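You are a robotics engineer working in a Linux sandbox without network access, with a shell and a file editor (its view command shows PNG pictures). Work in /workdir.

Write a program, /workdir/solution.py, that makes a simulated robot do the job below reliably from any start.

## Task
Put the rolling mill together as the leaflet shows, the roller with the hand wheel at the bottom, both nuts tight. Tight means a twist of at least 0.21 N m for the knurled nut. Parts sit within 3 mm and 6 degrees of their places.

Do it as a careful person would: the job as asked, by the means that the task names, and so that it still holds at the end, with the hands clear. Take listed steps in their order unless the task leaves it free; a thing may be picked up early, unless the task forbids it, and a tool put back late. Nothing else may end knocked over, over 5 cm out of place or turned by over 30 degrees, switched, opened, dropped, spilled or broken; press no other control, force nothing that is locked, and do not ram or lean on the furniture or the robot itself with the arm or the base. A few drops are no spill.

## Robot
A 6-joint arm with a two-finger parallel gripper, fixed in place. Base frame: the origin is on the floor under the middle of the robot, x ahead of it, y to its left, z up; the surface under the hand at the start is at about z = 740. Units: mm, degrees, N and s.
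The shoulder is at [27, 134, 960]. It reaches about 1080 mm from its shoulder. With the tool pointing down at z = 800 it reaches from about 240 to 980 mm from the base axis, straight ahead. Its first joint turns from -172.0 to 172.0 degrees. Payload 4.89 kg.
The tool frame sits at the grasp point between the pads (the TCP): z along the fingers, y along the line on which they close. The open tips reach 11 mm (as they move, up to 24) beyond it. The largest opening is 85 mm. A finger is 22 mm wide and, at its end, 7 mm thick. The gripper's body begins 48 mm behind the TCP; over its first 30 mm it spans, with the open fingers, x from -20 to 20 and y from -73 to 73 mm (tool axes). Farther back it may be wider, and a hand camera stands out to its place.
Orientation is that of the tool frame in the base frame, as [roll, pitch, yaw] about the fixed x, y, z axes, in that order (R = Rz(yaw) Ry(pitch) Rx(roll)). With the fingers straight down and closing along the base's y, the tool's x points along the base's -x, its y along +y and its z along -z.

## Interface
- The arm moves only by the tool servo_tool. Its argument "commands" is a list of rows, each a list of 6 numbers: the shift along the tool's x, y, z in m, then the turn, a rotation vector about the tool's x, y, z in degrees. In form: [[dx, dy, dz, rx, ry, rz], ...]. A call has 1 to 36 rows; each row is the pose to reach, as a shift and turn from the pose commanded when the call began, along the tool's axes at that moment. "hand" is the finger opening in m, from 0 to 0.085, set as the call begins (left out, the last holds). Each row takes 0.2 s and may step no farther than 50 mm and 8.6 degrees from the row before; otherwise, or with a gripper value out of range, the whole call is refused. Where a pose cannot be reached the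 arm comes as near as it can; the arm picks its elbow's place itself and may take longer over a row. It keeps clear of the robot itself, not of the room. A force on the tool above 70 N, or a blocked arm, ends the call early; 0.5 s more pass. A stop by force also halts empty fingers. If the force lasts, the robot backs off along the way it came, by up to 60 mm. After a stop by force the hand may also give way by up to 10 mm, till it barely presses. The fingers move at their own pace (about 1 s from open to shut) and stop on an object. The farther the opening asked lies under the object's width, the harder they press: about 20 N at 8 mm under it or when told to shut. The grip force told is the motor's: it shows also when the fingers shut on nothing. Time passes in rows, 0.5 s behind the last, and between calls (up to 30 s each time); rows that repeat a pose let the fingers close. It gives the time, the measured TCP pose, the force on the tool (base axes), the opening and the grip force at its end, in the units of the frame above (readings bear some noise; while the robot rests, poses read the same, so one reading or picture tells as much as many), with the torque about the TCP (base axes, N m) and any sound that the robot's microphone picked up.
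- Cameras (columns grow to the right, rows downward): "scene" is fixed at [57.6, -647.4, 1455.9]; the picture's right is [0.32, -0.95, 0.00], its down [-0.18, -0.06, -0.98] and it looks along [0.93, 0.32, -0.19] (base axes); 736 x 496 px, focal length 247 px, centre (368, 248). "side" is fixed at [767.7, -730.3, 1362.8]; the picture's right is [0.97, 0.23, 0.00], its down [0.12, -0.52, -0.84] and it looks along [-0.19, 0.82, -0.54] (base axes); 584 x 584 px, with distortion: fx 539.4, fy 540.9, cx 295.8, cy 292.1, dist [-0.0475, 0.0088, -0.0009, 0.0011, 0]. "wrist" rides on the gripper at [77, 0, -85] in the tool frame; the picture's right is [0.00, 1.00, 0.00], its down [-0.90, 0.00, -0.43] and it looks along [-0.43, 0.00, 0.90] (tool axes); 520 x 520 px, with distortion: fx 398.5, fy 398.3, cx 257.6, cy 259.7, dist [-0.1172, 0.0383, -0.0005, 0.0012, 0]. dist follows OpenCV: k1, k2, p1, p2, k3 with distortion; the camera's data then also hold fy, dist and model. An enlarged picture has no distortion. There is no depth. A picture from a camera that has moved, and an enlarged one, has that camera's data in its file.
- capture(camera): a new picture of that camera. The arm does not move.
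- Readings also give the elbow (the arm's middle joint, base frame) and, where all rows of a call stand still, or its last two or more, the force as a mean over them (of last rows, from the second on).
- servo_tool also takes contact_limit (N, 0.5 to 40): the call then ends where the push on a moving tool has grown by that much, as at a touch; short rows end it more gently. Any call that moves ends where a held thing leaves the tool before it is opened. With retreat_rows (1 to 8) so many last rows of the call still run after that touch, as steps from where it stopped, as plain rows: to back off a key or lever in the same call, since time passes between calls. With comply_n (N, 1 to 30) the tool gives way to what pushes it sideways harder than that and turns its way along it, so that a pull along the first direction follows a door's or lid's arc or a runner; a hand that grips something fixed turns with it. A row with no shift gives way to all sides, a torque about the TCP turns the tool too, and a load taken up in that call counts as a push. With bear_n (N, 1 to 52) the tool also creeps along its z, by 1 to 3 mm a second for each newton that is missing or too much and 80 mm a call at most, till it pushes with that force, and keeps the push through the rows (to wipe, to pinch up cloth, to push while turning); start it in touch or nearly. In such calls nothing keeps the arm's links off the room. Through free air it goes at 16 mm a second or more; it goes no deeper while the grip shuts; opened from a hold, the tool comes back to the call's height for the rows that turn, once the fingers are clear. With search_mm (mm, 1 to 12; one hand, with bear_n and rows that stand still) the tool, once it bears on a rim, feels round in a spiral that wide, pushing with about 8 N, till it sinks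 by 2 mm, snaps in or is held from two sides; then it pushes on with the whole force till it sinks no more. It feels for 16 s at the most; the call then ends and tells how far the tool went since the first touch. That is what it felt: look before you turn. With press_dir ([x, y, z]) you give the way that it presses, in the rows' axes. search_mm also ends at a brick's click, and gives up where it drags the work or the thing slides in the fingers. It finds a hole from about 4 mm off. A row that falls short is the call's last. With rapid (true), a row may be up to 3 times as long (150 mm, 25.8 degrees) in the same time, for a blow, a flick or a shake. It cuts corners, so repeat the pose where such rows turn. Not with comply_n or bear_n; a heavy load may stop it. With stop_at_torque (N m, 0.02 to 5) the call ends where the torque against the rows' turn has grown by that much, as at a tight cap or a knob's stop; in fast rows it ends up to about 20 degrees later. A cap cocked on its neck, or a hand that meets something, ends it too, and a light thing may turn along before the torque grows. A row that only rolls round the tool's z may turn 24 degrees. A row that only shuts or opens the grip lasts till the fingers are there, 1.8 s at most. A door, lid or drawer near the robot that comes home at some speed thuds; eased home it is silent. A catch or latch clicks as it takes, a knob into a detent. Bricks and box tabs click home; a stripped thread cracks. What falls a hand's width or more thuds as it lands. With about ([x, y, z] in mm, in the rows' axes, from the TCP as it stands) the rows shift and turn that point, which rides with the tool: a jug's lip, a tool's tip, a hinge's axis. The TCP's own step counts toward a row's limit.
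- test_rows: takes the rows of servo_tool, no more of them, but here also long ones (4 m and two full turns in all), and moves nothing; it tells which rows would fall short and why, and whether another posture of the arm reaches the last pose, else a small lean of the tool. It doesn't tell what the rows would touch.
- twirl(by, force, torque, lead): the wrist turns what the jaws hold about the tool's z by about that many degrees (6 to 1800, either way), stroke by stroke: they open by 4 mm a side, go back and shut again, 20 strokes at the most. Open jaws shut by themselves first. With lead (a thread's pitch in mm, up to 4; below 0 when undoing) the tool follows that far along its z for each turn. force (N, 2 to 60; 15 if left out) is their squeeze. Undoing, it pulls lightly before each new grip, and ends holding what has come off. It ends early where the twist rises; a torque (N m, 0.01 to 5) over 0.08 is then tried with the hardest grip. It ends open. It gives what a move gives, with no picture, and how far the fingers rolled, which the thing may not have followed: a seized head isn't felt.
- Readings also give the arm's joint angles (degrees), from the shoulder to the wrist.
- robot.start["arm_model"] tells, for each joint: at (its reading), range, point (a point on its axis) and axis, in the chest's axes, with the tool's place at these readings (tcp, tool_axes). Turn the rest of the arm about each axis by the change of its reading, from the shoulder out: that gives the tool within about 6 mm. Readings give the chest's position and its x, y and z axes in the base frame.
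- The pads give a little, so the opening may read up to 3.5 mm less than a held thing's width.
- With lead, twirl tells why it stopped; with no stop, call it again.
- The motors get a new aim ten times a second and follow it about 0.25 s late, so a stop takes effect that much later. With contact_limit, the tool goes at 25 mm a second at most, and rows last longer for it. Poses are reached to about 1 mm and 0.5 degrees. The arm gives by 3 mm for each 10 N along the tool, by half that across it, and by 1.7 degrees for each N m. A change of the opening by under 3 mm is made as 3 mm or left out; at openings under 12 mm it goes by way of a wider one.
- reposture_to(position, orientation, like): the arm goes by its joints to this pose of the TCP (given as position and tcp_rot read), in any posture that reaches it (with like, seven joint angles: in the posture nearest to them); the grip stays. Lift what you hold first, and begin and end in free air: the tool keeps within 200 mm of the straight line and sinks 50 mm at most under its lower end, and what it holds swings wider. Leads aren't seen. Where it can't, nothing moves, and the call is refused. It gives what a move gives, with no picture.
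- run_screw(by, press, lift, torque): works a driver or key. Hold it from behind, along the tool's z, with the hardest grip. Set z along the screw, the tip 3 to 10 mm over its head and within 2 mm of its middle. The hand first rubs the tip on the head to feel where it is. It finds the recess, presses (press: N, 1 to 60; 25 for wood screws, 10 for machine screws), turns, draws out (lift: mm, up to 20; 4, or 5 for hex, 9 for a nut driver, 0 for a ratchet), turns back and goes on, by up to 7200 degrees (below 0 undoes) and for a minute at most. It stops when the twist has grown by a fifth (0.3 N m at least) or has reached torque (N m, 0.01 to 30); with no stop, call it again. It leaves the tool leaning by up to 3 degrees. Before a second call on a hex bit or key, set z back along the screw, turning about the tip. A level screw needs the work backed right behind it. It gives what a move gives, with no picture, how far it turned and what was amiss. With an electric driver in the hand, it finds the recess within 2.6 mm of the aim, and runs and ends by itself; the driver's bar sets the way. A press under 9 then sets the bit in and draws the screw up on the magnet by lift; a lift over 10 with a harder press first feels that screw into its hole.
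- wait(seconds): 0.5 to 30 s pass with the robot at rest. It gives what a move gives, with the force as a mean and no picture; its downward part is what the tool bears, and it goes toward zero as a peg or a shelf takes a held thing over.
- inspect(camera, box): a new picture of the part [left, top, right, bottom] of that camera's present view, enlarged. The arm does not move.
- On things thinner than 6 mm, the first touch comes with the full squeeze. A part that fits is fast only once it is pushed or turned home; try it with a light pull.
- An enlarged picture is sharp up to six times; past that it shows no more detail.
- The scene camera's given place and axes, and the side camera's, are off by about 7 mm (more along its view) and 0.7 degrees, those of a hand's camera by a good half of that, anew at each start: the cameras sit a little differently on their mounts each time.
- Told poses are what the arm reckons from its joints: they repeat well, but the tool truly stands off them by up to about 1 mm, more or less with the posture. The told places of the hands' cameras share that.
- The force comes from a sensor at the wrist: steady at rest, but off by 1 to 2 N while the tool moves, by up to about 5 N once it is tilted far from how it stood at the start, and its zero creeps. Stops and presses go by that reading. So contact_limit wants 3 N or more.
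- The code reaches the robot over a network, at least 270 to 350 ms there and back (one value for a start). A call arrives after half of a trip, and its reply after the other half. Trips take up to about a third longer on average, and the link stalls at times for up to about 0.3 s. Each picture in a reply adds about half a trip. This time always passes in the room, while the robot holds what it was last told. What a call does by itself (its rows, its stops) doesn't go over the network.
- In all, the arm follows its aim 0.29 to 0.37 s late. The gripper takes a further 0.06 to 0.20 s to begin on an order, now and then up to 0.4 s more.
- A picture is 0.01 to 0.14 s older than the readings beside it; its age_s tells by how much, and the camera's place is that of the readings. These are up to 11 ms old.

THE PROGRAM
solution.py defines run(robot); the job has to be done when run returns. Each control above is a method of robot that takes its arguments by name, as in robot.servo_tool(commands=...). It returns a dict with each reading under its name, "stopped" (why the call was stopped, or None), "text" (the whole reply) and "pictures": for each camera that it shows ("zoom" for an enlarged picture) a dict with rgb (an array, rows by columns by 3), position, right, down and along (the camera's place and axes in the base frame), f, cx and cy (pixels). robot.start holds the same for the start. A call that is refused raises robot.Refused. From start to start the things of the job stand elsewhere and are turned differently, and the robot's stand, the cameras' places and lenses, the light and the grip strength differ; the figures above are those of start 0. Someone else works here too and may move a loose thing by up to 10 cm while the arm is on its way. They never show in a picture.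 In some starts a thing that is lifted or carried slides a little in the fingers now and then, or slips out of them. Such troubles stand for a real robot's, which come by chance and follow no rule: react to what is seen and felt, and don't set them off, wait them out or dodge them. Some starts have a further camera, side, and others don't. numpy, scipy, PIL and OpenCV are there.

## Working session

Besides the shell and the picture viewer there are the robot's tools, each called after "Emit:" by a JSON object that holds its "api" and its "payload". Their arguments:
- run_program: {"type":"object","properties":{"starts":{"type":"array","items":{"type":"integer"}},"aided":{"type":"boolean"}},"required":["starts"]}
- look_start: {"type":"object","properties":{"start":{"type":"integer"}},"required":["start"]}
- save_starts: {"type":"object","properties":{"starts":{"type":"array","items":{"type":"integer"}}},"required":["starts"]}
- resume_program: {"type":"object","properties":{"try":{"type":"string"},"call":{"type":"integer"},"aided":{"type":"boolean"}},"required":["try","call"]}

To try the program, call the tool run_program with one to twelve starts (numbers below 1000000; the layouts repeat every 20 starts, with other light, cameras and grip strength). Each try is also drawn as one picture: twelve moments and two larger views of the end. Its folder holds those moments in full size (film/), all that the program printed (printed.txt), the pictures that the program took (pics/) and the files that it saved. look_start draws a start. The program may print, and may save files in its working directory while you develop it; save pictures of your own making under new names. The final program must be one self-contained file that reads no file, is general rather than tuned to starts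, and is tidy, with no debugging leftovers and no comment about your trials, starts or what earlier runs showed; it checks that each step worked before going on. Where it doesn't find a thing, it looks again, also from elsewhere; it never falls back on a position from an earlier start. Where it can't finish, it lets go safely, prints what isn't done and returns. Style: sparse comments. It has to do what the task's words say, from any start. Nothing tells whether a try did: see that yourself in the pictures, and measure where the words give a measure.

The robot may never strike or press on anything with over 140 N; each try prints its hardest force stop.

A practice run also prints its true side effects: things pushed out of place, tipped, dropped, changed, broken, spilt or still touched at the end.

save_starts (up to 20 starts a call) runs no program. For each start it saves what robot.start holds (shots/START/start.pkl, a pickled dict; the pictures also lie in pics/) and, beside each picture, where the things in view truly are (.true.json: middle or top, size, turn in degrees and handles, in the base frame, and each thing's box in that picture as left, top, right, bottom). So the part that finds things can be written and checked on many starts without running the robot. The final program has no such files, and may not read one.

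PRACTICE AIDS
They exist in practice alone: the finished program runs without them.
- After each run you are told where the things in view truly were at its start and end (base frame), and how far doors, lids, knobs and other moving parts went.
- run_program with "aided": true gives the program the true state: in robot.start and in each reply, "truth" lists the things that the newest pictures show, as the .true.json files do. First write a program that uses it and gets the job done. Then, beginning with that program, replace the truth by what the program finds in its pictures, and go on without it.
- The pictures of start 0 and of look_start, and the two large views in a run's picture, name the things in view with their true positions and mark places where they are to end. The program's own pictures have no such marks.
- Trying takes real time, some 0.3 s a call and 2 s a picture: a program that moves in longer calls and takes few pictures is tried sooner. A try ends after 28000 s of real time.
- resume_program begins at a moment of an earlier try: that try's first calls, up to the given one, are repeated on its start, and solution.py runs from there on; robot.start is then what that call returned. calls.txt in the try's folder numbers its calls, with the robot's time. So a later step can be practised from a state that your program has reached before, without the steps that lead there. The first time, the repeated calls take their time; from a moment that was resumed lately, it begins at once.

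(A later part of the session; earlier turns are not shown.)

Emit:
{"api": "run_program", "payload": {"starts": [187,207,220,221,222,223,228,233]}}

```text
start 187: the program ran to its end; ended at 1548 s after 611 calls; force stops 0; side effects: none; picture: runs/018_start187/film.png
truly, at the start (base frame, mm): bronze saddle middle [294.0, -487.0, 758.0], turned 61.0 degrees; bronze saddle middle [616.0, -666.0, 750.0], turned 18.0 degrees; spring block middle [334.0, -610.0, 765.0], turned 89.0 degrees; spring block middle [615.0, -601.0, 756.0], turned -80.0 degrees; pressure block middle [310.0, -804.0, 759.0], turned 120.0 degrees; pressure block middle [667.0, -767.0, 750.0], turned 131.0 degrees; plain roller middle [542.0, -321.0, 780.0], turned 179.0 degrees; pattern roller middle [457.0, -310.0, 780.0], turned -180.0 degrees; mill yoke middle [372.0, -330.0, 764.0], turned -90.0 degrees; feed table middle [392.0, -780.0, 763.0], turned -90.0 degrees; knurled nut middle [365.0, -662.0, 756.0], turned -45.0 degrees; knurled nut middle [336.0, -732.0, 756.0], turned -102.0 degrees
truly, at the end (base frame, mm): bronze saddle middle [487.0, -478.0, 788.0], turned 90.0 degrees; bronze saddle middle [487.0, -562.0, 788.0], turned 90.0 degrees; spring block middle [487.0, -562.0, 813.0], turned -90.0 degrees; spring block middle [487.0, -478.0, 813.0], turned -90.0 degrees; pressure block middle [487.0, -478.0, 840.0], turned 90.0 degrees; pressure block middle [487.0, -562.0, 840.0], turned -89.0 degrees; plain roller middle [488.0, -532.0, 796.0], turned 167.0 degrees; pattern roller middle [487.0, -520.0, 829.0], turned 176.0 degrees; mill yoke middle [487.0, -520.0, 856.0], turned -90.0 degrees; feed table middle [392.0, -780.0, 763.0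], turned -90.0 degrees; knurled nut middle [506.0, -478.0, 868.0], turned -43.0 degrees; knurled nut middle [441.0, -587.0, 772.0], turned -99.0 degrees; mill frame middle [477.0, -520.0, 808.0], turned -90.0 degrees; beige job board middle [442.0, -520.0, 760.0], turned -90.0 degrees; rolling mill leaflet middle [742.0, -520.0, 873.0], turned -90.0 degrees
Starting the step anew: the mill frame is not where it was.
INJECT spring block [ 31. -18. 180.]
Starting the step anew: the spring block slipped out of the fingers.
INJECT pressure block [-42.  -0. 140.]
Starting the step anew: the pressure block slipped out of the fingers.
INJECT pressure block [ 22. -45. 147.]
Starting the step anew: the pressure block slipped out of the fingers.
Starting the step anew: the knurled nut has slid too far in the fingers.
Nut tight: 0.33 N m.
INJECT knurled nut [ 66. -48. 156.]
Starting the step anew: the knurled nut slipped out of the fingers.
Starting the step anew: the knurled nut is no longer where it was.
Starting the step anew: the knurled nut is no longer where it was.
Starting the step anew: the knurled nut is no longer where it was.
Starting the step anew: the knurled nut is no longer where it was.
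Starting the step anew: the fingers did not get hold of the knurled nut.
Starting the step anew: the fingers did not get hold of the knurled nut.
Stopped: the knurled nut could not be fitted. Not fitted: knurled nut, feed table.

start 207: the program ran to its end; ended at 1684 s after 612 calls; force stops 0; side effects: mill top0 was dropped, not set down; mill saddle0 was dropped, not set down; mill nut1 was dropped, not set down; picture: runs/018_start207/film.png
truly, at the start (base frame, mm): bronze saddle middle [294.0, -487.0, 758.0], turned 61.0 degrees; bronze saddle middle [616.0, -666.0, 750.0], turned 18.0 degrees; spring block middle [334.0, -610.0, 765.0], turned 89.0 degrees; spring block middle [615.0, -601.0, 756.0], turned -80.0 degrees; pressure block middle [310.0, -804.0, 759.0], turned 120.0 degrees; pressure block middle [666.0, -767.0, 750.0], turned 131.0 degrees; plain roller middle [542.0, -322.0, 780.0], turned 179.0 degrees; pattern roller middle [457.0, -310.0, 780.0], turned -180.0 degrees; mill yoke middle [372.0, -330.0, 764.0], turned -90.0 degrees; feed table middle [392.0, -780.0, 763.0], turned -90.0 degrees; knurled nut middle [365.0, -662.0, 756.0], turned -45.0 degrees; knurled nut middle [336.0, -732.0, 756.0], turned -102.0 degrees
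truly, at the end (base frame, mm): bronze saddle middle [487.0, -562.0, 788.0], turned 90.0 degrees; bronze saddle middle [487.0, -478.0, 788.0], turned 90.0 degrees; spring block middle [487.0, -562.0, 813.0], turned -90.0 degrees; spring block middle [487.0, -478.0, 813.0], turned -90.0 degrees; pressure block middle [487.0, -478.0, 840.0], turned 90.0 degrees; pressure block middle [487.0, -562.0, 840.0], turned -90.0 degrees; plain roller middle [487.0, -532.0, 796.0], turned 168.0 degrees; pattern roller middle [487.0, -520.0, 829.0], turned -180.0 degrees; mill yoke middle [487.0, -520.0, 856.0], turned -91.0 degrees; feed table middle [445.0, -520.0, 809.0], turned -90.0 degrees; knurled nut middle [506.0, -478.0, 868.0], turned -32.0 degrees; knurled nut middle [468.0, -562.0, 868.0], turned 61.0 degrees; mill frame middle [477.0, -520.0, 808.0], turned -90.0 degrees; beige job board middle [442.0, -520.0, 760.0], turned -90.0 degrees; rolling mill leaflet middle [742.0, -520.0, 873.0], turned -90.0 degrees
INJECT bronze saddle [-33. -27. 159.]
Starting the step anew: the bronze saddle slipped out of the fingers.
INJECT spring block [  0.  38. 157.]
Starting the step anew: the spring block slipped out of the fingers.
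INJECT spring block [ 31. -18. 180.]
Starting the step anew: the spring block slipped out of the fingers.
INJECT pressure block [ 95. -39. 145.]
Starting the step anew: the pressure block slipped out of the fingers.
INJECT pressure block [ 25. -39. 153.]
Starting the step anew: the pressure block slipped out of the fingers.
INJECT knurled nut [-42.  19. 138.]
Starting the step anew: the knurled nut slipped out of the fingers.
Nut tight: 0.36 N m.
INJECT knurled nut [ 33. -33. 174.]
Starting the step anew: the knurled nut slipped out of the fingers.
Nut tight: 0.34 N m.
The mill is put together.

start 220: the program ran to its end; ended at 1688 s after 647 calls; force stops 0; side effects: none; picture: runs/018_start220/film.png
truly, at the start (base frame, mm): bronze saddle middle [555.0, -88.0, 758.0], turned 17.0 degrees; bronze saddle middle [723.0, 52.0, 758.0], turned 114.0 degrees; spring block middle [672.0, -206.0, 765.0], turned -72.0 degrees; spring block middle [909.0, 5.0, 756.0], turned 149.0 degrees; pressure block middle [686.0, -16.0, 759.0], turned 0.0 degrees; pressure block middle [789.0, 85.0, 750.0], turned -86.0 degrees; plain roller middle [505.0, 262.0, 780.0], turned -136.0 degrees; pattern roller middle [436.0, 210.0, 780.0], turned -135.0 degrees; mill yoke middle [390.0, 136.0, 764.0], turned -45.0 degrees; feed table middle [723.0, -168.0, 763.0], turned -45.0 degrees; knurled nut middle [611.0, -153.0, 756.0], turned -60.0 degrees; knurled nut middle [671.0, -117.0, 756.0], turned -45.0 degrees
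truly, at the end (base frame, mm): bronze saddle middle [636.0, 53.0, 788.0], turned -46.0 degrees; bronze saddle middle [576.0, 112.0, 788.0], turned 135.0 degrees; spring block middle [576.0, 113.0, 813.0], turned -45.0 degrees; spring block middle [636.0, 53.0, 813.0], turned -45.0 degrees; pressure block middle [587.0, 66.0, 781.0], turned -45.0 degrees; pressure block middle [576.0, 113.0, 840.0], turned 135.0 degrees; plain roller middle [615.0, 74.0, 796.0], turned -148.0 degrees; pattern roller middle [606.0, 83.0, 829.0], turned -136.0 degrees; mill yoke middle [390.0, 136.0, 764.0], turned -45.0 degrees; feed table middle [723.0, -168.0, 763.0], turned -45.0 degrees; knurled nut middle [611.0, -153.0, 756.0], turned -60.0 degrees; knurled nut middle [671.0, -117.0, 756.0], turned -45.0 degrees; mill frame middle [599.0, 76.0, 808.0], turned -45.0 degrees; beige job board middle [574.0, 51.0, 760.0], turned -45.0 degrees; rolling mill leaflet middle [776.0, 274.0, 873.0], turned -44.0 degrees
INJECT bronze saddle [ 46.  -6. 173.]
Starting the step anew: the bronze saddle slipped out of the fingers.
INJECT spring block [ 52.   7. 146.]
Starting the step anew: the spring block slipped out of the fingers.
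INJECT pressure block [ 28.   0. 142.]
Starting the step anew: the pressure block slipped out of the fingers.
Starting the step anew: no pressure block was found that the hand has room to take.
Starting the step anew: no pressure block was found that the hand has room to take.
Starting the step anew: no pressure block was found that the hand has room to take.
Starting the step anew: no pressure block was found that the hand has room to take.
Starting the step anew: no pressure block was found that the hand has room to take.
Starting the step anew: no pressure block was found that the hand has room to take.
Starting the step anew: no pressure block was found that the hand has room to take.
Stopped: the pressure block could not be fitted. Not fitted: pressure block, yoke, knurled nut, knurled nut, feed table.

start 221: the program ran to its end; ended at 1046 s after 355 calls; force stops 0; side effects: none; picture: runs/018_start221/film.png
truly, at the start (base frame, mm): bronze saddle middle [797.0, -110.0, 758.0], turned 50.0 degrees; bronze saddle middle [677.0, 258.0, 749.0], turned 63.0 degrees; spring block middle [565.0, 32.0, 765.0], turned -146.0 degrees; spring block middle [864.0, 81.0, 750.0], turned -174.0 degrees; pressure block middle [606.0, -36.0, 759.0], turned 46.0 degrees; pressure block middle [820.0, -17.0, 759.0], turned -173.0 degrees; plain roller middle [505.0, 333.0, 780.0], turned -136.0 degrees; pattern roller middle [436.0, 281.0, 780.0], turned -135.0 degrees; mill yoke middle [390.0, 206.0, 764.0], turned -45.0 degrees; feed table middle [723.0, -98.0, 763.0], turned -45.0 degrees; knurled nut middle [692.0, -31.0, 756.0], turned -8.0 degrees; knurled nut middle [695.0, -145.0, 756.0], turned -85.0 degrees; mill frame middle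 [599.0, 146.0, 808.0], turned -45.0 degrees; rolling mill leaflet middle [801.0, 324.0, 873.0], turned -46.0 degrees; beige job board middle [574.0, 122.0, 760.0], turned -45.0 degrees
truly, at the end (base frame, mm): bronze saddle middle [636.0, 124.0, 788.0], turned 135.0 degrees; bronze saddle middle [576.0, 183.0, 788.0], turned 135.0 degrees; spring block middle [577.0, 183.0, 813.0], turned -45.0 degrees; spring block middle [636.0, 123.0, 813.0], turned -45.0 degrees; pressure block middle [577.0, 183.0, 840.0], turned 135.0 degrees; pressure block middle [635.0, 124.0, 840.0], turned 135.0 degrees; plain roller middle [615.0, 145.0, 796.0], turned -147.0 degrees; pattern roller middle [606.0, 153.0, 829.0], turned -138.0 degrees; mill yoke middle [606.0, 153.0, 856.0], turned -45.0 degrees; feed table middle [576.0, 124.0, 809.0], turned -45.0 degrees; knurled nut middle [590.0, 197.0, 868.0], turned -2.0 degrees; knurled nut middle [622.0, 110.0, 868.0], turned 47.0 degrees; mill frame middle [599.0, 146.0, 808.0], turned -45.0 degrees; beige job board middle [574.0, 122.0, 760.0], turned -45.0 degrees; rolling mill leaflet middle [801.0, 324.0, 873.0], turned -46.0 degrees
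Nut tight: 0.29 N m.
INJECT knurled nut [ 90. -33. 156.]
Starting the step anew: the knurled nut slipped out of the fingers.
Nut tight: 0.31 N m.
The mill is put together.

start 222: the program ran to its end; ended at 1613 s after 600 calls; force stops 0; side effects: mill top1 was dropped, not set down; mill top0 was dropped, not set down; picture: runs/018_start222/film.png
truly, at the start (base frame, mm): bronze saddle middle [524.0, -405.0, 757.0], turned 24.0 degrees; bronze saddle middle [736.0, -35.0, 758.0], turned 161.0 degrees; spring block middle [476.0, -287.0, 765.0], turned -71.0 degrees; spring block middle [734.0, -389.0, 765.0], turned 166.0 degrees; pressure block middle [524.0, -151.0, 759.0], turned -5.0 degrees; pressure block middle [758.0, -326.0, 755.0], turned -63.0 degrees; plain roller middle [692.0, 129.0, 780.0], turned 179.0 degrees; pattern roller middle [607.0, 140.0, 780.0], turned -180.0 degrees; mill yoke middle [522.0, 120.0, 764.0], turned -90.0 degrees; feed table middle [542.0, -330.0, 763.0], turned -90.0 degrees; knurled nut middle [427.0, -185.0, 754.0], turned -93.0 degrees; knurled nut middle [455.0, -236.0, 756.0], turned -163.0 degrees; mill frame middle [627.0, -70.0, 808.0], turned -90.0 degrees; beige job board middle [592.0, -70.0, 760.0], turned -90.0 degrees; rolling mill leaflet middle [883.0, -48.0, 873.0], turned -93.0 degrees
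truly, at the end (base frame, mm): bronze saddle middle [637.0, -111.0, 788.0], turned 90.0 degrees; bronze saddle middle [637.0, -27.0, 788.0], turned 89.0 degrees; spring block middle [637.0, -27.0, 813.0], turned -90.0 degrees; spring block middle [637.0, -112.0, 813.0], turned 90.0 degrees; pressure block middle [637.0, -28.0, 840.0], turned 90.0 degrees; pressure block middle [637.0, -111.0, 840.0], turned -90.0 degrees; plain roller middle [637.0, -81.0, 796.0], turned 168.0 degrees; pattern roller middle [637.0, -70.0, 829.0], turned 177.0 degrees; mill yoke middle [637.0, -70.0, 856.0], turned -90.0 degrees; feed table middle [595.0, -70.0, 809.0], turned -90.0 degrees; knurled nut middle [656.0, -28.0, 868.0], turned 19.0 degrees; knurled nut middle [618.0, -112.0, 868.0], turned -180.0 degrees; mill frame middle [627.0, -70.0, 808.0], turned -90.0 degrees; beige job board middle [592.0, -70.0, 760.0], turned -90.0 degrees; rolling mill leaflet middle [883.0, -48.0, 873.0], turned -93.0 degrees
INJECT bronze saddle [ 42.  -0. 139.]
Starting the step anew: the bronze saddle slipped out of the fingers.
INJECT spring block [-35.  -1. 184.]
Starting the step anew: the spring block slipped out of the fingers.
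INJECT pressure block [-16. -15. 163.]
Starting the step anew: the pressure block slipped out of the fingers.
Starting the step anew: the pressure block slipped out of the fingers.
Starting the step anew: the pressure block slipped out of the fingers.
Starting the step anew: the pressure block slipped out of the fingers.
Starting the step anew: the pressure block slipped out of the fingers.
INJECT pressure block [ 85.  21. 149.]
Starting the step anew: the pressure block slipped out of the fingers.
INJECT knurled nut [-36.  20. 175.]
Starting the step anew: the knurled nut slipped out of the fingers.
Starting the step anew: the knurled nut slipped out of the fingers.
Nut tight: 0.45 N m.
Starting the step anew: the knurled nut slipped out of the fingers.
Nut tight: 0.33 N m.
The mill is put together.

start 223: the program ran to its end; ended at 1390 s after 541 calls; force stops 0; side effects: none; picture: runs/018_start223/film.png
truly, at the start (base frame, mm): bronze saddle middle [773.0, -204.0, 758.0], turned 139.0 degrees; bronze saddle middle [746.0, 64.0, 758.0], turned 95.0 degrees; spring block middle [740.0, -57.0, 765.0], turned 57.0 degrees; spring block middle [755.0, 163.0, 761.0], turned 116.0 degrees; pressure block middle [537.0, 25.0, 759.0], turned -125.0 degrees; pressure block middle [834.0, -20.0, 759.0], turned 92.0 degrees; plain roller middle [540.0, 297.0, 780.0], turned -136.0 degrees; pattern roller middle [472.0, 245.0, 780.0], turned -135.0 degrees; mill yoke middle [426.0, 171.0, 764.0], turned -45.0 degrees; feed table middle [758.0, -133.0, 763.0], turned -45.0 degrees; knurled nut middle [598.0, -37.0, 756.0], turned -173.0 degrees; knurled nut middle [702.0, -186.0, 756.0], turned 127.0 degrees; mill frame middle [634.0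, 111.0, 808.0], turned -45.0 degrees; beige job board middle [610.0, 86.0, 760.0], turned -45.0 degrees
truly, at the end (base frame, mm): bronze saddle middle [671.0, 88.0, 788.0], turned -44.0 degrees; bronze saddle middle [612.0, 148.0, 788.0], turned -45.0 degrees; spring block middle [671.0, 88.0, 813.0], turned -45.0 degrees; spring block middle [612.0, 148.0, 813.0], turned 135.0 degrees; pressure block middle [612.0, 148.0, 840.0], turned -45.0 degrees; pressure block middle [671.0, 88.0, 840.0], turned 136.0 degrees; plain roller middle [650.0, 110.0, 796.0], turned -148.0 degrees; pattern roller middle [641.0, 118.0, 829.0], turned -138.0 degrees; mill yoke middle [641.0, 118.0, 856.0], turned -45.0 degrees; feed table middle [612.0, 88.0, 809.0], turned -45.0 degrees; knurled nut middle [625.0, 161.0, 868.0], turned -161.0 degrees; knurled nut middle [657.0, 75.0, 868.0], turned 155.0 degrees; mill frame middle [634.0, 111.0, 808.0], turned -45.0 degrees; beige job board middle [609.0, 86.0, 760.0], turned -45.0 degrees; rolling mill leaflet middle [860.0, 250.0, 873.0], turned -44.0 degrees
INJECT bronze saddle [ 57.  -3. 174.]
Starting the step anew: the bronze saddle slipped out of the fingers.
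INJECT spring block [-16.  -2. 178.]
Starting the step anew: the spring block slipped out of the fingers.
Starting the step anew: the spring block is no longer where it was.
INJECT spring block [ 48.  -3. 180.]
Starting the step anew: the spring block slipped out of the fingers.
INJECT knurled nut [ -7. -13. 156.]
Starting the step anew: the knurled nut slipped out of the fingers.
Starting the step anew: the knurled nut is no longer where it was.
Starting the step anew: the knurled nut is no longer where it was.
Starting the step anew: the knurled nut is no longer where it was.
Starting the step anew: the knurled nut is no longer where it was.
Starting the step anew: the knurled nut is no longer where it was.
Nut tight: 0.25 N m.
INJECT knurled nut [115. -53. 141.]
Starting the step anew: the knurled nut slipped out of the fingers.
Nut tight: 0.35 N m.
The mill is put together.

start 228: the program ran to its end; ended at 1198 s after 431 calls; force stops 0; side effects: none; picture: runs/018_start228/film.png
truly, at the start (base frame, mm): bronze saddle middle [535.0, 81.0, 758.0], turned 117.0 degrees; bronze saddle middle [994.0, -76.0, 755.0], turned -65.0 degrees; spring block middle [663.0, -175.0, 765.0], turned -8.0 degrees; spring block middle [870.0, 61.0, 756.0], turned 27.0 degrees; pressure block middle [858.0, -148.0, 759.0], turned 7.0 degrees; pressure block middle [764.0, 142.0, 759.0], turned 87.0 degrees; plain roller middle [575.0, 262.0, 780.0], turned -136.0 degrees; pattern roller middle [507.0, 210.0, 780.0], turned -135.0 degrees; mill yoke middle [461.0, 136.0, 764.0], turned -45.0 degrees; feed table middle [793.0, -168.0, 763.0], turned -45.0 degrees; knurled nut middle [667.0, -90.0, 756.0], turned 156.0 degrees; knurled nut middle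 [736.0, -132.0, 756.0], turned -67.0 degrees; mill frame middle [670.0, 76.0, 808.0], turned -45.0 degrees; beige job board middle [645.0, 51.0, 760.0], turned -45.0 degrees; rolling mill leaflet middle [847.0, 270.0, 873.0], turned -45.0 degrees
truly, at the end (base frame, mm): bronze saddle middle [647.0, 113.0, 788.0], turned 135.0 degrees; bronze saddle middle [706.0, 53.0, 788.0], turned -45.0 degrees; spring block middle [707.0, 53.0, 813.0], turned -45.0 degrees; spring block middle [647.0, 113.0, 813.0], turned 135.0 degrees; pressure block middle [706.0, 53.0, 840.0], turned -44.0 degrees; pressure block middle [647.0, 113.0, 840.0], turned 135.0 degrees; plain roller middle [685.0, 75.0, 796.0], turned -147.0 degrees; pattern roller middle [677.0, 83.0, 829.0], turned -137.0 degrees; mill yoke middle [677.0, 84.0, 856.0], turned -45.0 degrees; feed table middle [648.0, 53.0, 809.0], turned -45.0 degrees; knurled nut middle [660.0, 126.0, 868.0], turned 167.0 degrees; knurled nut middle [693.0, 40.0, 868.0], turned -93.0 degrees; mill frame middle [670.0, 76.0, 808.0], turned -45.0 degrees; beige job board middle [645.0, 51.0, 760.0], turned -45.0 degrees; rolling mill leaflet middle [847.0, 270.0, 873.0], turned -45.0 degrees
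Starting the step anew: the fingers did not get hold of the bronze saddle.
INJECT bronze saddle [-42.   0. 139.]
Starting the step anew: the bronze saddle slipped out of the fingers.
INJECT bronze saddle [ 32. -42. 149.]
Starting the step anew: the bronze saddle slipped out of the fingers.
INJECT spring block [ 71. -50. 156.]
Starting the step anew: the spring block slipped out of the fingers.
INJECT pressure block [-42.   0. 140.]
Starting the step anew: the pressure block slipped out of the fingers.
Nut tight: 0.54 N m.
INJECT knurled nut [ 55. -23. 169.]
Starting the step anew: the knurled nut slipped out of the fingers.
Nut tight: 0.46 N m.
INJECT feed table [ 63. -73. 110.]
Starting the step anew: the feed table slipped out of the fingers.
The mill is put together.

start 233: the program ran to its end; ended at 1050 s after 403 calls; force stops 0; side effects: none; picture: runs/018_start233/film.png
truly, at the start (base frame, mm): bronze saddle middle [563.0, -23.0, 758.0], turned 149.0 degrees; bronze saddle middle [749.0, 122.0, 749.0], turned 132.0 degrees; spring block middle [518.0, -4.0, 765.0], turned 17.0 degrees; spring block middle [853.0, 15.0, 756.0], turned 24.0 degrees; pressure block middle [683.0, -165.0, 759.0], turned 168.0 degrees; pressure block middle [1010.0, -77.0, 750.0], turned 136.0 degrees; plain roller middle [540.0, 227.0, 780.0], turned -136.0 degrees; pattern roller middle [472.0, 175.0, 780.0], turned -135.0 degrees; mill yoke middle [426.0, 100.0, 764.0], turned -45.0 degrees; feed table middle [758.0, -204.0, 763.0], turned -45.0 degrees; knurled nut middle [547.0, -78.0, 756.0], turned -40.0 degrees; knurled nut middle [623.0, -189.0, 756.0], turned -163.0 degrees
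truly, at the end (base frame, mm): bronze saddle middle [671.0, 18.0, 788.0], turned 135.0 degrees; bronze saddle middle [612.0, 77.0, 788.0], turned 134.0 degrees; spring block middle [612.0, 77.0, 813.0], turned 135.0 degrees; spring block middle [671.0, 18.0, 813.0], turned 135.0 degrees; pressure block middle [612.0, 77.0, 840.0], turned 135.0 degrees; pressure block middle [671.0, 18.0, 840.0], turned 135.0 degrees; plain roller middle [649.0, 40.0, 796.0], turned -147.0 degrees; pattern roller middle [641.0, 48.0, 829.0], turned -137.0 degrees; mill yoke middle [641.0, 48.0, 856.0], turned -45.0 degrees; feed table middle [758.0, -205.0, 763.0], turned -45.0 degrees; knurled nut middle [625.0, 91.0, 868.0], turned -28.0 degrees; knurled nut middle [658.0, 4.0, 874.0], turned -170.0 degrees; mill frame middle [634.0, 40.0, 808.0], turned -45.0 degrees; beige job board middle [610.0, 16.0, 760.0], turned -45.0 degrees; rolling mill leaflet middle [821.0, 228.0, 873.0], turned -45.0 degrees
INJECT bronze saddle [-34. -14. 165.]
Starting the step anew: the bronze saddle slipped out of the fingers.
INJECT spring block [ 71.  25. 135.]
Starting the step anew: the spring block slipped out of the fingers.
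Starting the step anew: the spring block slipped out of the fingers.
Nut tight: 0.33 N m.
INJECT knurled nut [ 42. -19. 138.]
Starting the step anew: the knurled nut slipped out of the fingers.
Starting the step anew: the knurled nut is no longer where it was.
Starting the step anew: the knurled nut is no longer where it was.
Starting the step anew: the knurled nut is no longer where it was.
Starting the step anew: the knurled nut is no longer where it was.
Starting the step anew: the knurled nut is no longer where it was.
Starting the step anew: the knurled nut is no longer where it was.
Stopped: the knurled nut could not be fitted. Not fitted: knurled nut, feed table.
```

```bash
cd /workdir && ls && wc -l src/*.py && ls runs | tail -30
```

```text
build.sh
chk.py
collect.py
core.py
dev.py
ds.py
exp2.py
exp_nut.py
explore_lib.py
fitdims.py
fitdims2.py
fitdims3.py
fitdims4.py
inject.py
lg.sh
mk.sh
mock.py
pics
replay.py
runs
shots
solution.py
src
start0
t1.py
t10.py
t11.py
t12.py
t13.py
t14.py
t15.py
t16.py
t17.py
t18.py
t19.py
t2.py
t3.py
t4.py
t5.py
t6.py
t7.py
t8.py
t9.py
tmp
tools.py
tri.py
wrap.py
  157 src/a_geom.py
  136 src/b_models.py
  155 src/c_vision.py
  139 src/d_search.py
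   96 src/e_arm.py
  136 src/f_room.py
  245 src/g_scout.py
  171 src/h_grips.py
  313 src/i_job.py
 1548 total
014_start145
015_start145
016_start156
016_start157
016_start158
016_start159
016_start160
016_start161
016_start162
016_start163
016_start166
016_start167
016_start172
016_start174
017_start200
017_start202
017_start204
017_start206
017_start209
017_start211
017_start215
017_start219
018_start187
018_start207
018_start220
018_start221
018_start222
018_start223
018_start228
018_start233
```

```bash
cd /workdir && cat src/i_job.py
```

```text
# ---------------------------------------------------------------- the job

SQUEEZE = 14
# Twists in N m at which a nut counts as seated and as tight, and at which the hand stops turning it.
SEATED, TIGHT, FIRM = 0.14, 0.23, 0.33
# How far above its place a part begins to be a close fit.
ENTRY = {SADDLE: 72, SPRING: 54, PRESSURE: 21, PLAIN: 17, PATTERN: 17, YOKE: 17.1, NUT: 7.1, FEED: 6.6}
NUDGES = [(0, 0, 0), (0, 0, 0), (0.8, 0, 0), (-0.8, 0, 0), (0, 0.8, 0), (0, -0.8, 0)]


class Job:
    """`part` is the kind of part in the hand, `held` its pose there, and `left_at` where one was last seen."""

    def __init__(self, robot):
        self.arm, self.room = Arm(robot), Room()
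        self.scout = Scout(self.arm, self.room)
        self.mishaps = Trouble, robot.Refused
        self.part = self.held = self.plan = self.left_at = self.goal = None
        self.twist = 0

    def room_at(self, T, limit):
        """The clearance of the hand with its part."""
        return self.room.room_for(T, self.plan.grip.width, limit, (self.part.shape, self.held))

    def carry(self, path, **options):
        """Moves the part that is held; returns whether the move ran to its end."""
        done = self.arm.move(path, **options)
        if self.arm.opening < self.plan.grip.width - 8:
            name = self.part.name
            self.leave()
            raise Trouble(f'the {name} slipped out of the fingers')
        return done

    def carry_to(self, T):
        path = self.room.route(self.arm.T, self.arm.q, T, self.plan.grip.width, (self.part.shape, self.held))
        if path is None or not self.carry(path, stride=30):
            raise Trouble(f'there is no free way for the {self.part.name}')

    def draw_back(self):
        arm = self.arm
        way = next((d for d in range(STANDOFF, 130, 10)
                    if self.room.room_for(arm.T @ shift(-d * Z), 85, 8) >= 8), STANDOFF)
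        arm.move([arm.T @ shift(-12 * Z), arm.T @ shift(-way * Z)], stride=20)

    def leave(self):
        self.part, self.left_at = None, (self.arm.T @ self.held)[:3, 3]
        self.draw_back()

    def let_go(self, margin=8):
        self.arm.set_opening(self.plan.grip.width + margin)
        self.leave()

    def choose(self, kind):
        """The nearest part of a kind that the hand has room to take, and how."""
        room = self.room
        things = sorted(room.loose(kind), key=lambda t: (t.failures, gap(t.T, self.goal)[0]))
        for closely, thing in itertools.product((False, True), things):
            if closely:
                self.scout.study(thing)
            self.left_at = thing.at
            plan = (plan_fitting(room, self.arm.q, thing, self.goal) or plan_turning(room, self.arm.q, thing, kind.rests)
                    or closely and plan_rescue(room, self.arm.q, thing))
            if plan:
                return thing, plan
            thing.failures += 2 * closely
        room.failed_grips = []
        raise Trouble(f'no {kind.name} was found that the hand has room to take')

    def approach(self, kind):
        """Brings the open hand before a part and looks at it from there, until the plan suits what is seen."""
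        room = self.room
        for _ in range(4):
            thing, plan = self.choose(kind)
            before = plan.tool(thing)
            if not self.scout.go(before @ shift(-STANDOFF * Z), plan.opening):
                room.failed_grips.append(before)
                continue
            if not self.scout.refresh(thing):
                room.things.remove(thing)
                raise Trouble(f'the {kind.name} is no longer where it was')
            T = plan.tool(thing)
            if np.all(np.less(gap(T, before), (7, 15))) and room_to_take(
                    room, thing, T, plan.grip.width, plan.opening) > 0:
                return thing, plan
        thing.failures += 1
        raise Trouble(f'the hand could not line up with the {kind.name}')

    def take(self, thing, plan):
        arm, T, width = self.arm, plan.tool(thing), plan.grip.width
        arm.move([T @ shift(-40 * Z)], stride=15)
        if not arm.move(line(arm.T, T @ shift(-6 * Z), 5) + line(T @ shift(-6 * Z), T, 2), contact_limit=6):
            arm.move([arm.T @ shift(-1.5 * Z)])
        if gap(arm.T, T)[0] < 5:
            arm.set_opening(max(width - SQUEEZE, 0))
            while not plan.fitting and 8 < arm.opening < width - 5:
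                width = arm.opening
                arm.set_opening(max(width - SQUEEZE, 0))
            if width - 5 < arm.opening < width + (2.5 if plan.fitting else 7):
                plan.grip = plan.grip._replace(width=width)
                self.room.things.remove(thing)
                self.part, self.plan, self.held = thing.kind, plan, inv(arm.T) @ thing.T @ plan.twin
                return
            arm.set_opening(plan.opening)
        self.room.failed_grips.append(T)
        thing.failures += 1
        self.draw_back()
        raise Trouble(f'the fingers did not get hold of the {thing.kind.name}')

    def lift(self):
        """Draws the part up, or back along the fingers, until it is clear of other things."""
        T = self.arm.T
        way = max(Z, -T[:3, 2], key=lambda w: round(min(self.room_at(shift(d * w) @ T, 2) for d in range(6, 61, 6))))
        length = next((d for d in range(40, 140, 10) if self.room_at(shift(d * way) @ T, 10) >= 10), 140)
        if not self.carry([shift(length * way) @ T], stride=5, contact_limit=20):
            self.room.failed_grips.append(T)
            self.carry([T], stride=3, contact_limit=10)
            name = self.part.name
            self.let_go()
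            raise Trouble(f'the {name} is caught on something')

    def sight_part(self, view):
        """Finds how the part sits between the pads; returns whether it is seen."""
        kind, tool = self.part, view.told @ inv(CAMERA)
        T, closing = tool @ self.held, np.abs(self.held[1, :3]) > 0.7
        slack = kind.slack(1, 1) * np.r_[np.where(closing, 1, 6), np.where(closing, 15, 2)]
        steps = np.arange(-12, 12.1, 1.5)
        poses = [[T @ turn(self.held[1, :3], a)] for a in range(-44, 45, 4)]
        guesses = search(kind, view, poses, box(steps, [0], steps) @ tool[:3, :3].T, 1.5, 4,
                         edge_maps(view, 1.5 / view.scale(T[:3, 3]), [view.hand]))
        T, share = best_fit(kind, view, [T] + guesses, (2.5, 1.5, 1, 0.6, 0.5), slack, self.room.shapes())
        seen = share > 0.75 * kind.sure
        if seen:
            self.held = kind.nearest(inv(tool) @ T, self.held)
        return seen

    def look_at_part(self, around):
        return self.arm.look((self.arm.T @ self.held)[:3, 3], self.part.shape.radius + around)

    def set_down(self):
        """Puts the part on a free place of the board."""
        arm, room, kind, rest = self.arm, self.room, self.part, self.plan.rest
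        places = list(itertools.islice(free_places(room, arm.q, kind, rest, self.held, self.plan.grip.width + 12), 24))
        if not places:
            raise Trouble(f'there is no free place for the {kind.name}')
        T = next((T for T in places if leads_on(room, arm.q, Thing(kind, T), rest, self.goal)), places[0])
        self.carry_to(shift(30 * Z) @ T @ inv(self.held))
        self.sight_part(self.look_at_part(12))
        tool = T @ inv(self.held)
        self.carry([shift(20 * Z) @ tool], stride=10)
        self.carry(line(arm.T, shift(4 * Z) @ tool, 4) + line(shift(4 * Z) @ tool, shift(-2 * Z) @ tool, 1),
                   contact_limit=4)
        room.things.append(Thing(kind, T))
        self.let_go(12)

    def free_hand(self):
        """Sets down what the hand holds: on a free place if it can, else on whatever is under it."""
        with contextlib.suppress(*self.mishaps):
            if self.part:
                self.lift()
                self.set_down()
        with contextlib.suppress(*self.mishaps):
            if self.part:
                self.carry([shift(-250 * Z) @ self.arm.T], stride=3, contact_limit=4)
                self.let_go()

    def fetch(self, kind):
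        """Ends with a part in the hand, held so that it can go to its place."""
        for _ in range(4):
            self.take(*self.approach(kind))
            if self.plan.fitting:
                return
            self.lift()
            self.set_down()
        raise Trouble(f'the {kind.name} could not be turned upright')

    def tool_for(self, place, height):
        return self.room.mill @ shift(height * Z) @ place @ inv(self.held)

    def offset(self, place):
        """Where the part in the hand is, seen from its place."""
        return (inv(self.room.mill @ place) @ self.arm.T @ self.held)[:3, 3]

    def lowest(self, place):
        """How far above its place the part still is when the hand can go no lower."""
        return next((h + 0.5 for h in np.arange(min(round(ENTRY[self.part]) + 3, 30), -0.1, -0.5)
                     if self.room.room_for(self.tool_for(place, h), self.plan.grip.width + 2, 1.5) < 1.5), 0)

    def aim(self, place, height):
        """Lines the part up over its place, by pictures that show both it and the frame."""
        kind, arm, room = self.part, self.arm, self.room
        for _ in range(4):
            view = self.look_at_part(40)
            if not self.sight_part(view):
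                raise Trouble(f'the {kind.name} is not seen in the hand')
            if not self.scout.refit_mill(view, 3, [(kind.shape, arm.T @ self.held)]):
                raise Trouble('the mill frame is not where it was')
            tool = self.tool_for(place, height)
            askew = kind is NUT and (lean_of(self.held) > 3.5 or abs(self.held[0, 3]) > 1.5)
            if askew or self.lowest(place) > min(ENTRY[kind] - 5, 24) or joints(tool) is None:
                raise Trouble(f'the {kind.name} has slid too far in the fingers')
            miss = np.abs(apply(tool @ self.held, kind.shape.corners) - apply(arm.T @ self.held, kind.shape.corners))
            self.carry([tool], stride=10, rest=2)
            if np.all(miss.max(0) < (0.5, 0.5, 2)):
                return

    def lower(self, place, end):
        """Lowers the part until it touches; returns how high above its place it then is."""
        now, heights = self.offset(place)[2], []
        while not heights or now > end:
            now = max(end, now - (4 if end + 7 < now < ENTRY[self.part] - 3 else 1))
            heights.append(now)
        self.carry([self.tool_for(place, h) for h in heights], contact_limit=7)
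        return self.offset(place)[2]

    def insert(self, place):
        kind, entry = self.part, ENTRY[self.part]
        before = shift(0, -35, entry + 10) if kind is FEED else shift((130 - place[2, 3] - kind.shape.low[2]) * Z)
        self.lift()
        self.carry_to(self.tool_for(before @ place, 0))
        for nudge in NUDGES:
            aim = shift(nudge) @ place
            self.aim(aim, entry + 3)
            end = self.lowest(aim) or -1.5
            height = self.lower(aim, end)
            if height < max(end, 0) + 2.5 or kind is NUT and height < entry + 1.5:
                return
            self.carry([self.tool_for(aim, entry + 5)], stride=5, contact_limit=15)
        raise Trouble(f'the {kind.name} does not go in')

    def tighten(self):
        """Turns the nut on with the hardest grip until it is firm or the pads slip; returns the twist it stood."""
        arm, idle, most = self.arm, self.arm.reply, 0
        arm.set_opening(self.plan.grip.width - SQUEEZE)
        for _ in range(24):
            push = np.subtract(arm.reply['contact_force'], idle['contact_force'])
            arm.move([shift(np.clip(0.06 * push[:2], -0.4, 0.4), 0) @ arm.T @ turn(Z, 2.5)])
            most = max(most, arm.reply['torque'][2] - idle['torque'][2])
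            if most >= FIRM:
                break
        arm.set_opening(self.plan.grip.width + 12)
        return most

    def screw(self, place):
        """Runs the nut down its stud, keeping the fingers level with it; returns the twist that it was given."""
        arm, height, sunk, most = self.arm, max(self.offset(place)[2], 0), 0, 0
        start = arm.T @ shift(self.held[:2, 3], 0)
        for _ in range(6):
            reply = arm.twirl(by=1800, force=20, lead=1)
            sunk = min(sunk + reply['fingers rolled'] / 360, height)
            if reply['stopped']:
                arm.roll_to(-30)
            arm.move([shift(-sunk * Z) @ NUT.nearest(start, arm.T)], stride=3, contact_limit=10)
            most = max(most, self.tighten()) if reply['stopped'] else most
            if most >= TIGHT:
                break
        return most

    def attempt(self, kind, place):
        room = self.room
        self.goal = room.mill @ place
        if kind is not NUT and any(room.is_at(kind, t.T, place) for t in room.loose(kind)):
            self.left_at = self.goal[:3, 3]
            return
        self.fetch(kind)
        if kind is not NUT or np.any(np.abs(self.offset(place)) > (2, 2, ENTRY[NUT] + 2)):
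            self.insert(place)
        if kind is NUT:
            self.twist = self.screw(place)
            if self.twist < SEATED:
                room.things.append(Thing(kind, shift(3 * Z) @ room.mill @ place))
        self.let_go()

    def step(self, kind, place):
        """Fits one part; after a mishap it frees the hand, looks round and begins anew."""
        room, scout = self.room, self.scout
        self.left_at, self.twist = None, 0
        for again in range(7):
            try:
                if again:
                    self.free_hand()
                    scout.review_mill()
                if again > 1:
                    scout.find_leaflet()
                scout.survey([kind], self.left_at)
                self.attempt(kind, place)
            except self.mishaps as mishap:
                print(f'Starting the step anew: {mishap}.')
            near = self.left_at is not None and np.hypot(*(self.left_at - (room.mill @ place)[:3, 3])[:2]) < 30
            if near and not self.part and (kind is not NUT or self.twist >= SEATED) and scout.confirm(kind, place):
                return
        raise Trouble(f'the {kind.name} could not be fitted')


def run(robot):
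    job, steps = Job(robot), list(STEPS)
    try:
        job.scout.find_mill()
        if not job.scout.find_leaflet():
            raise Trouble('the leaflet was not found, so it is not safe to reach down')
        job.scout.survey([kind for kind, _ in STEPS])
        while steps:
            job.step(steps[0][0], shift(steps[0][1]))
            if steps.pop(0)[0] is NUT:
                print(f'Nut {"tight" if job.twist >= TIGHT else "seated but maybe not tight"}: {job.twist:.2f} N m.')
        print('The mill is put together.')
    except job.mishaps as mishap:
        print(f'Stopped: {mishap}. Not fitted: {", ".join(kind.name for kind, _ in steps)}.')
        job.free_hand()
    if job.room.things:
        with contextlib.suppress(*job.mishaps):
            job.scout.face(apply(job.room.mill, 60 * Z), 350)
```

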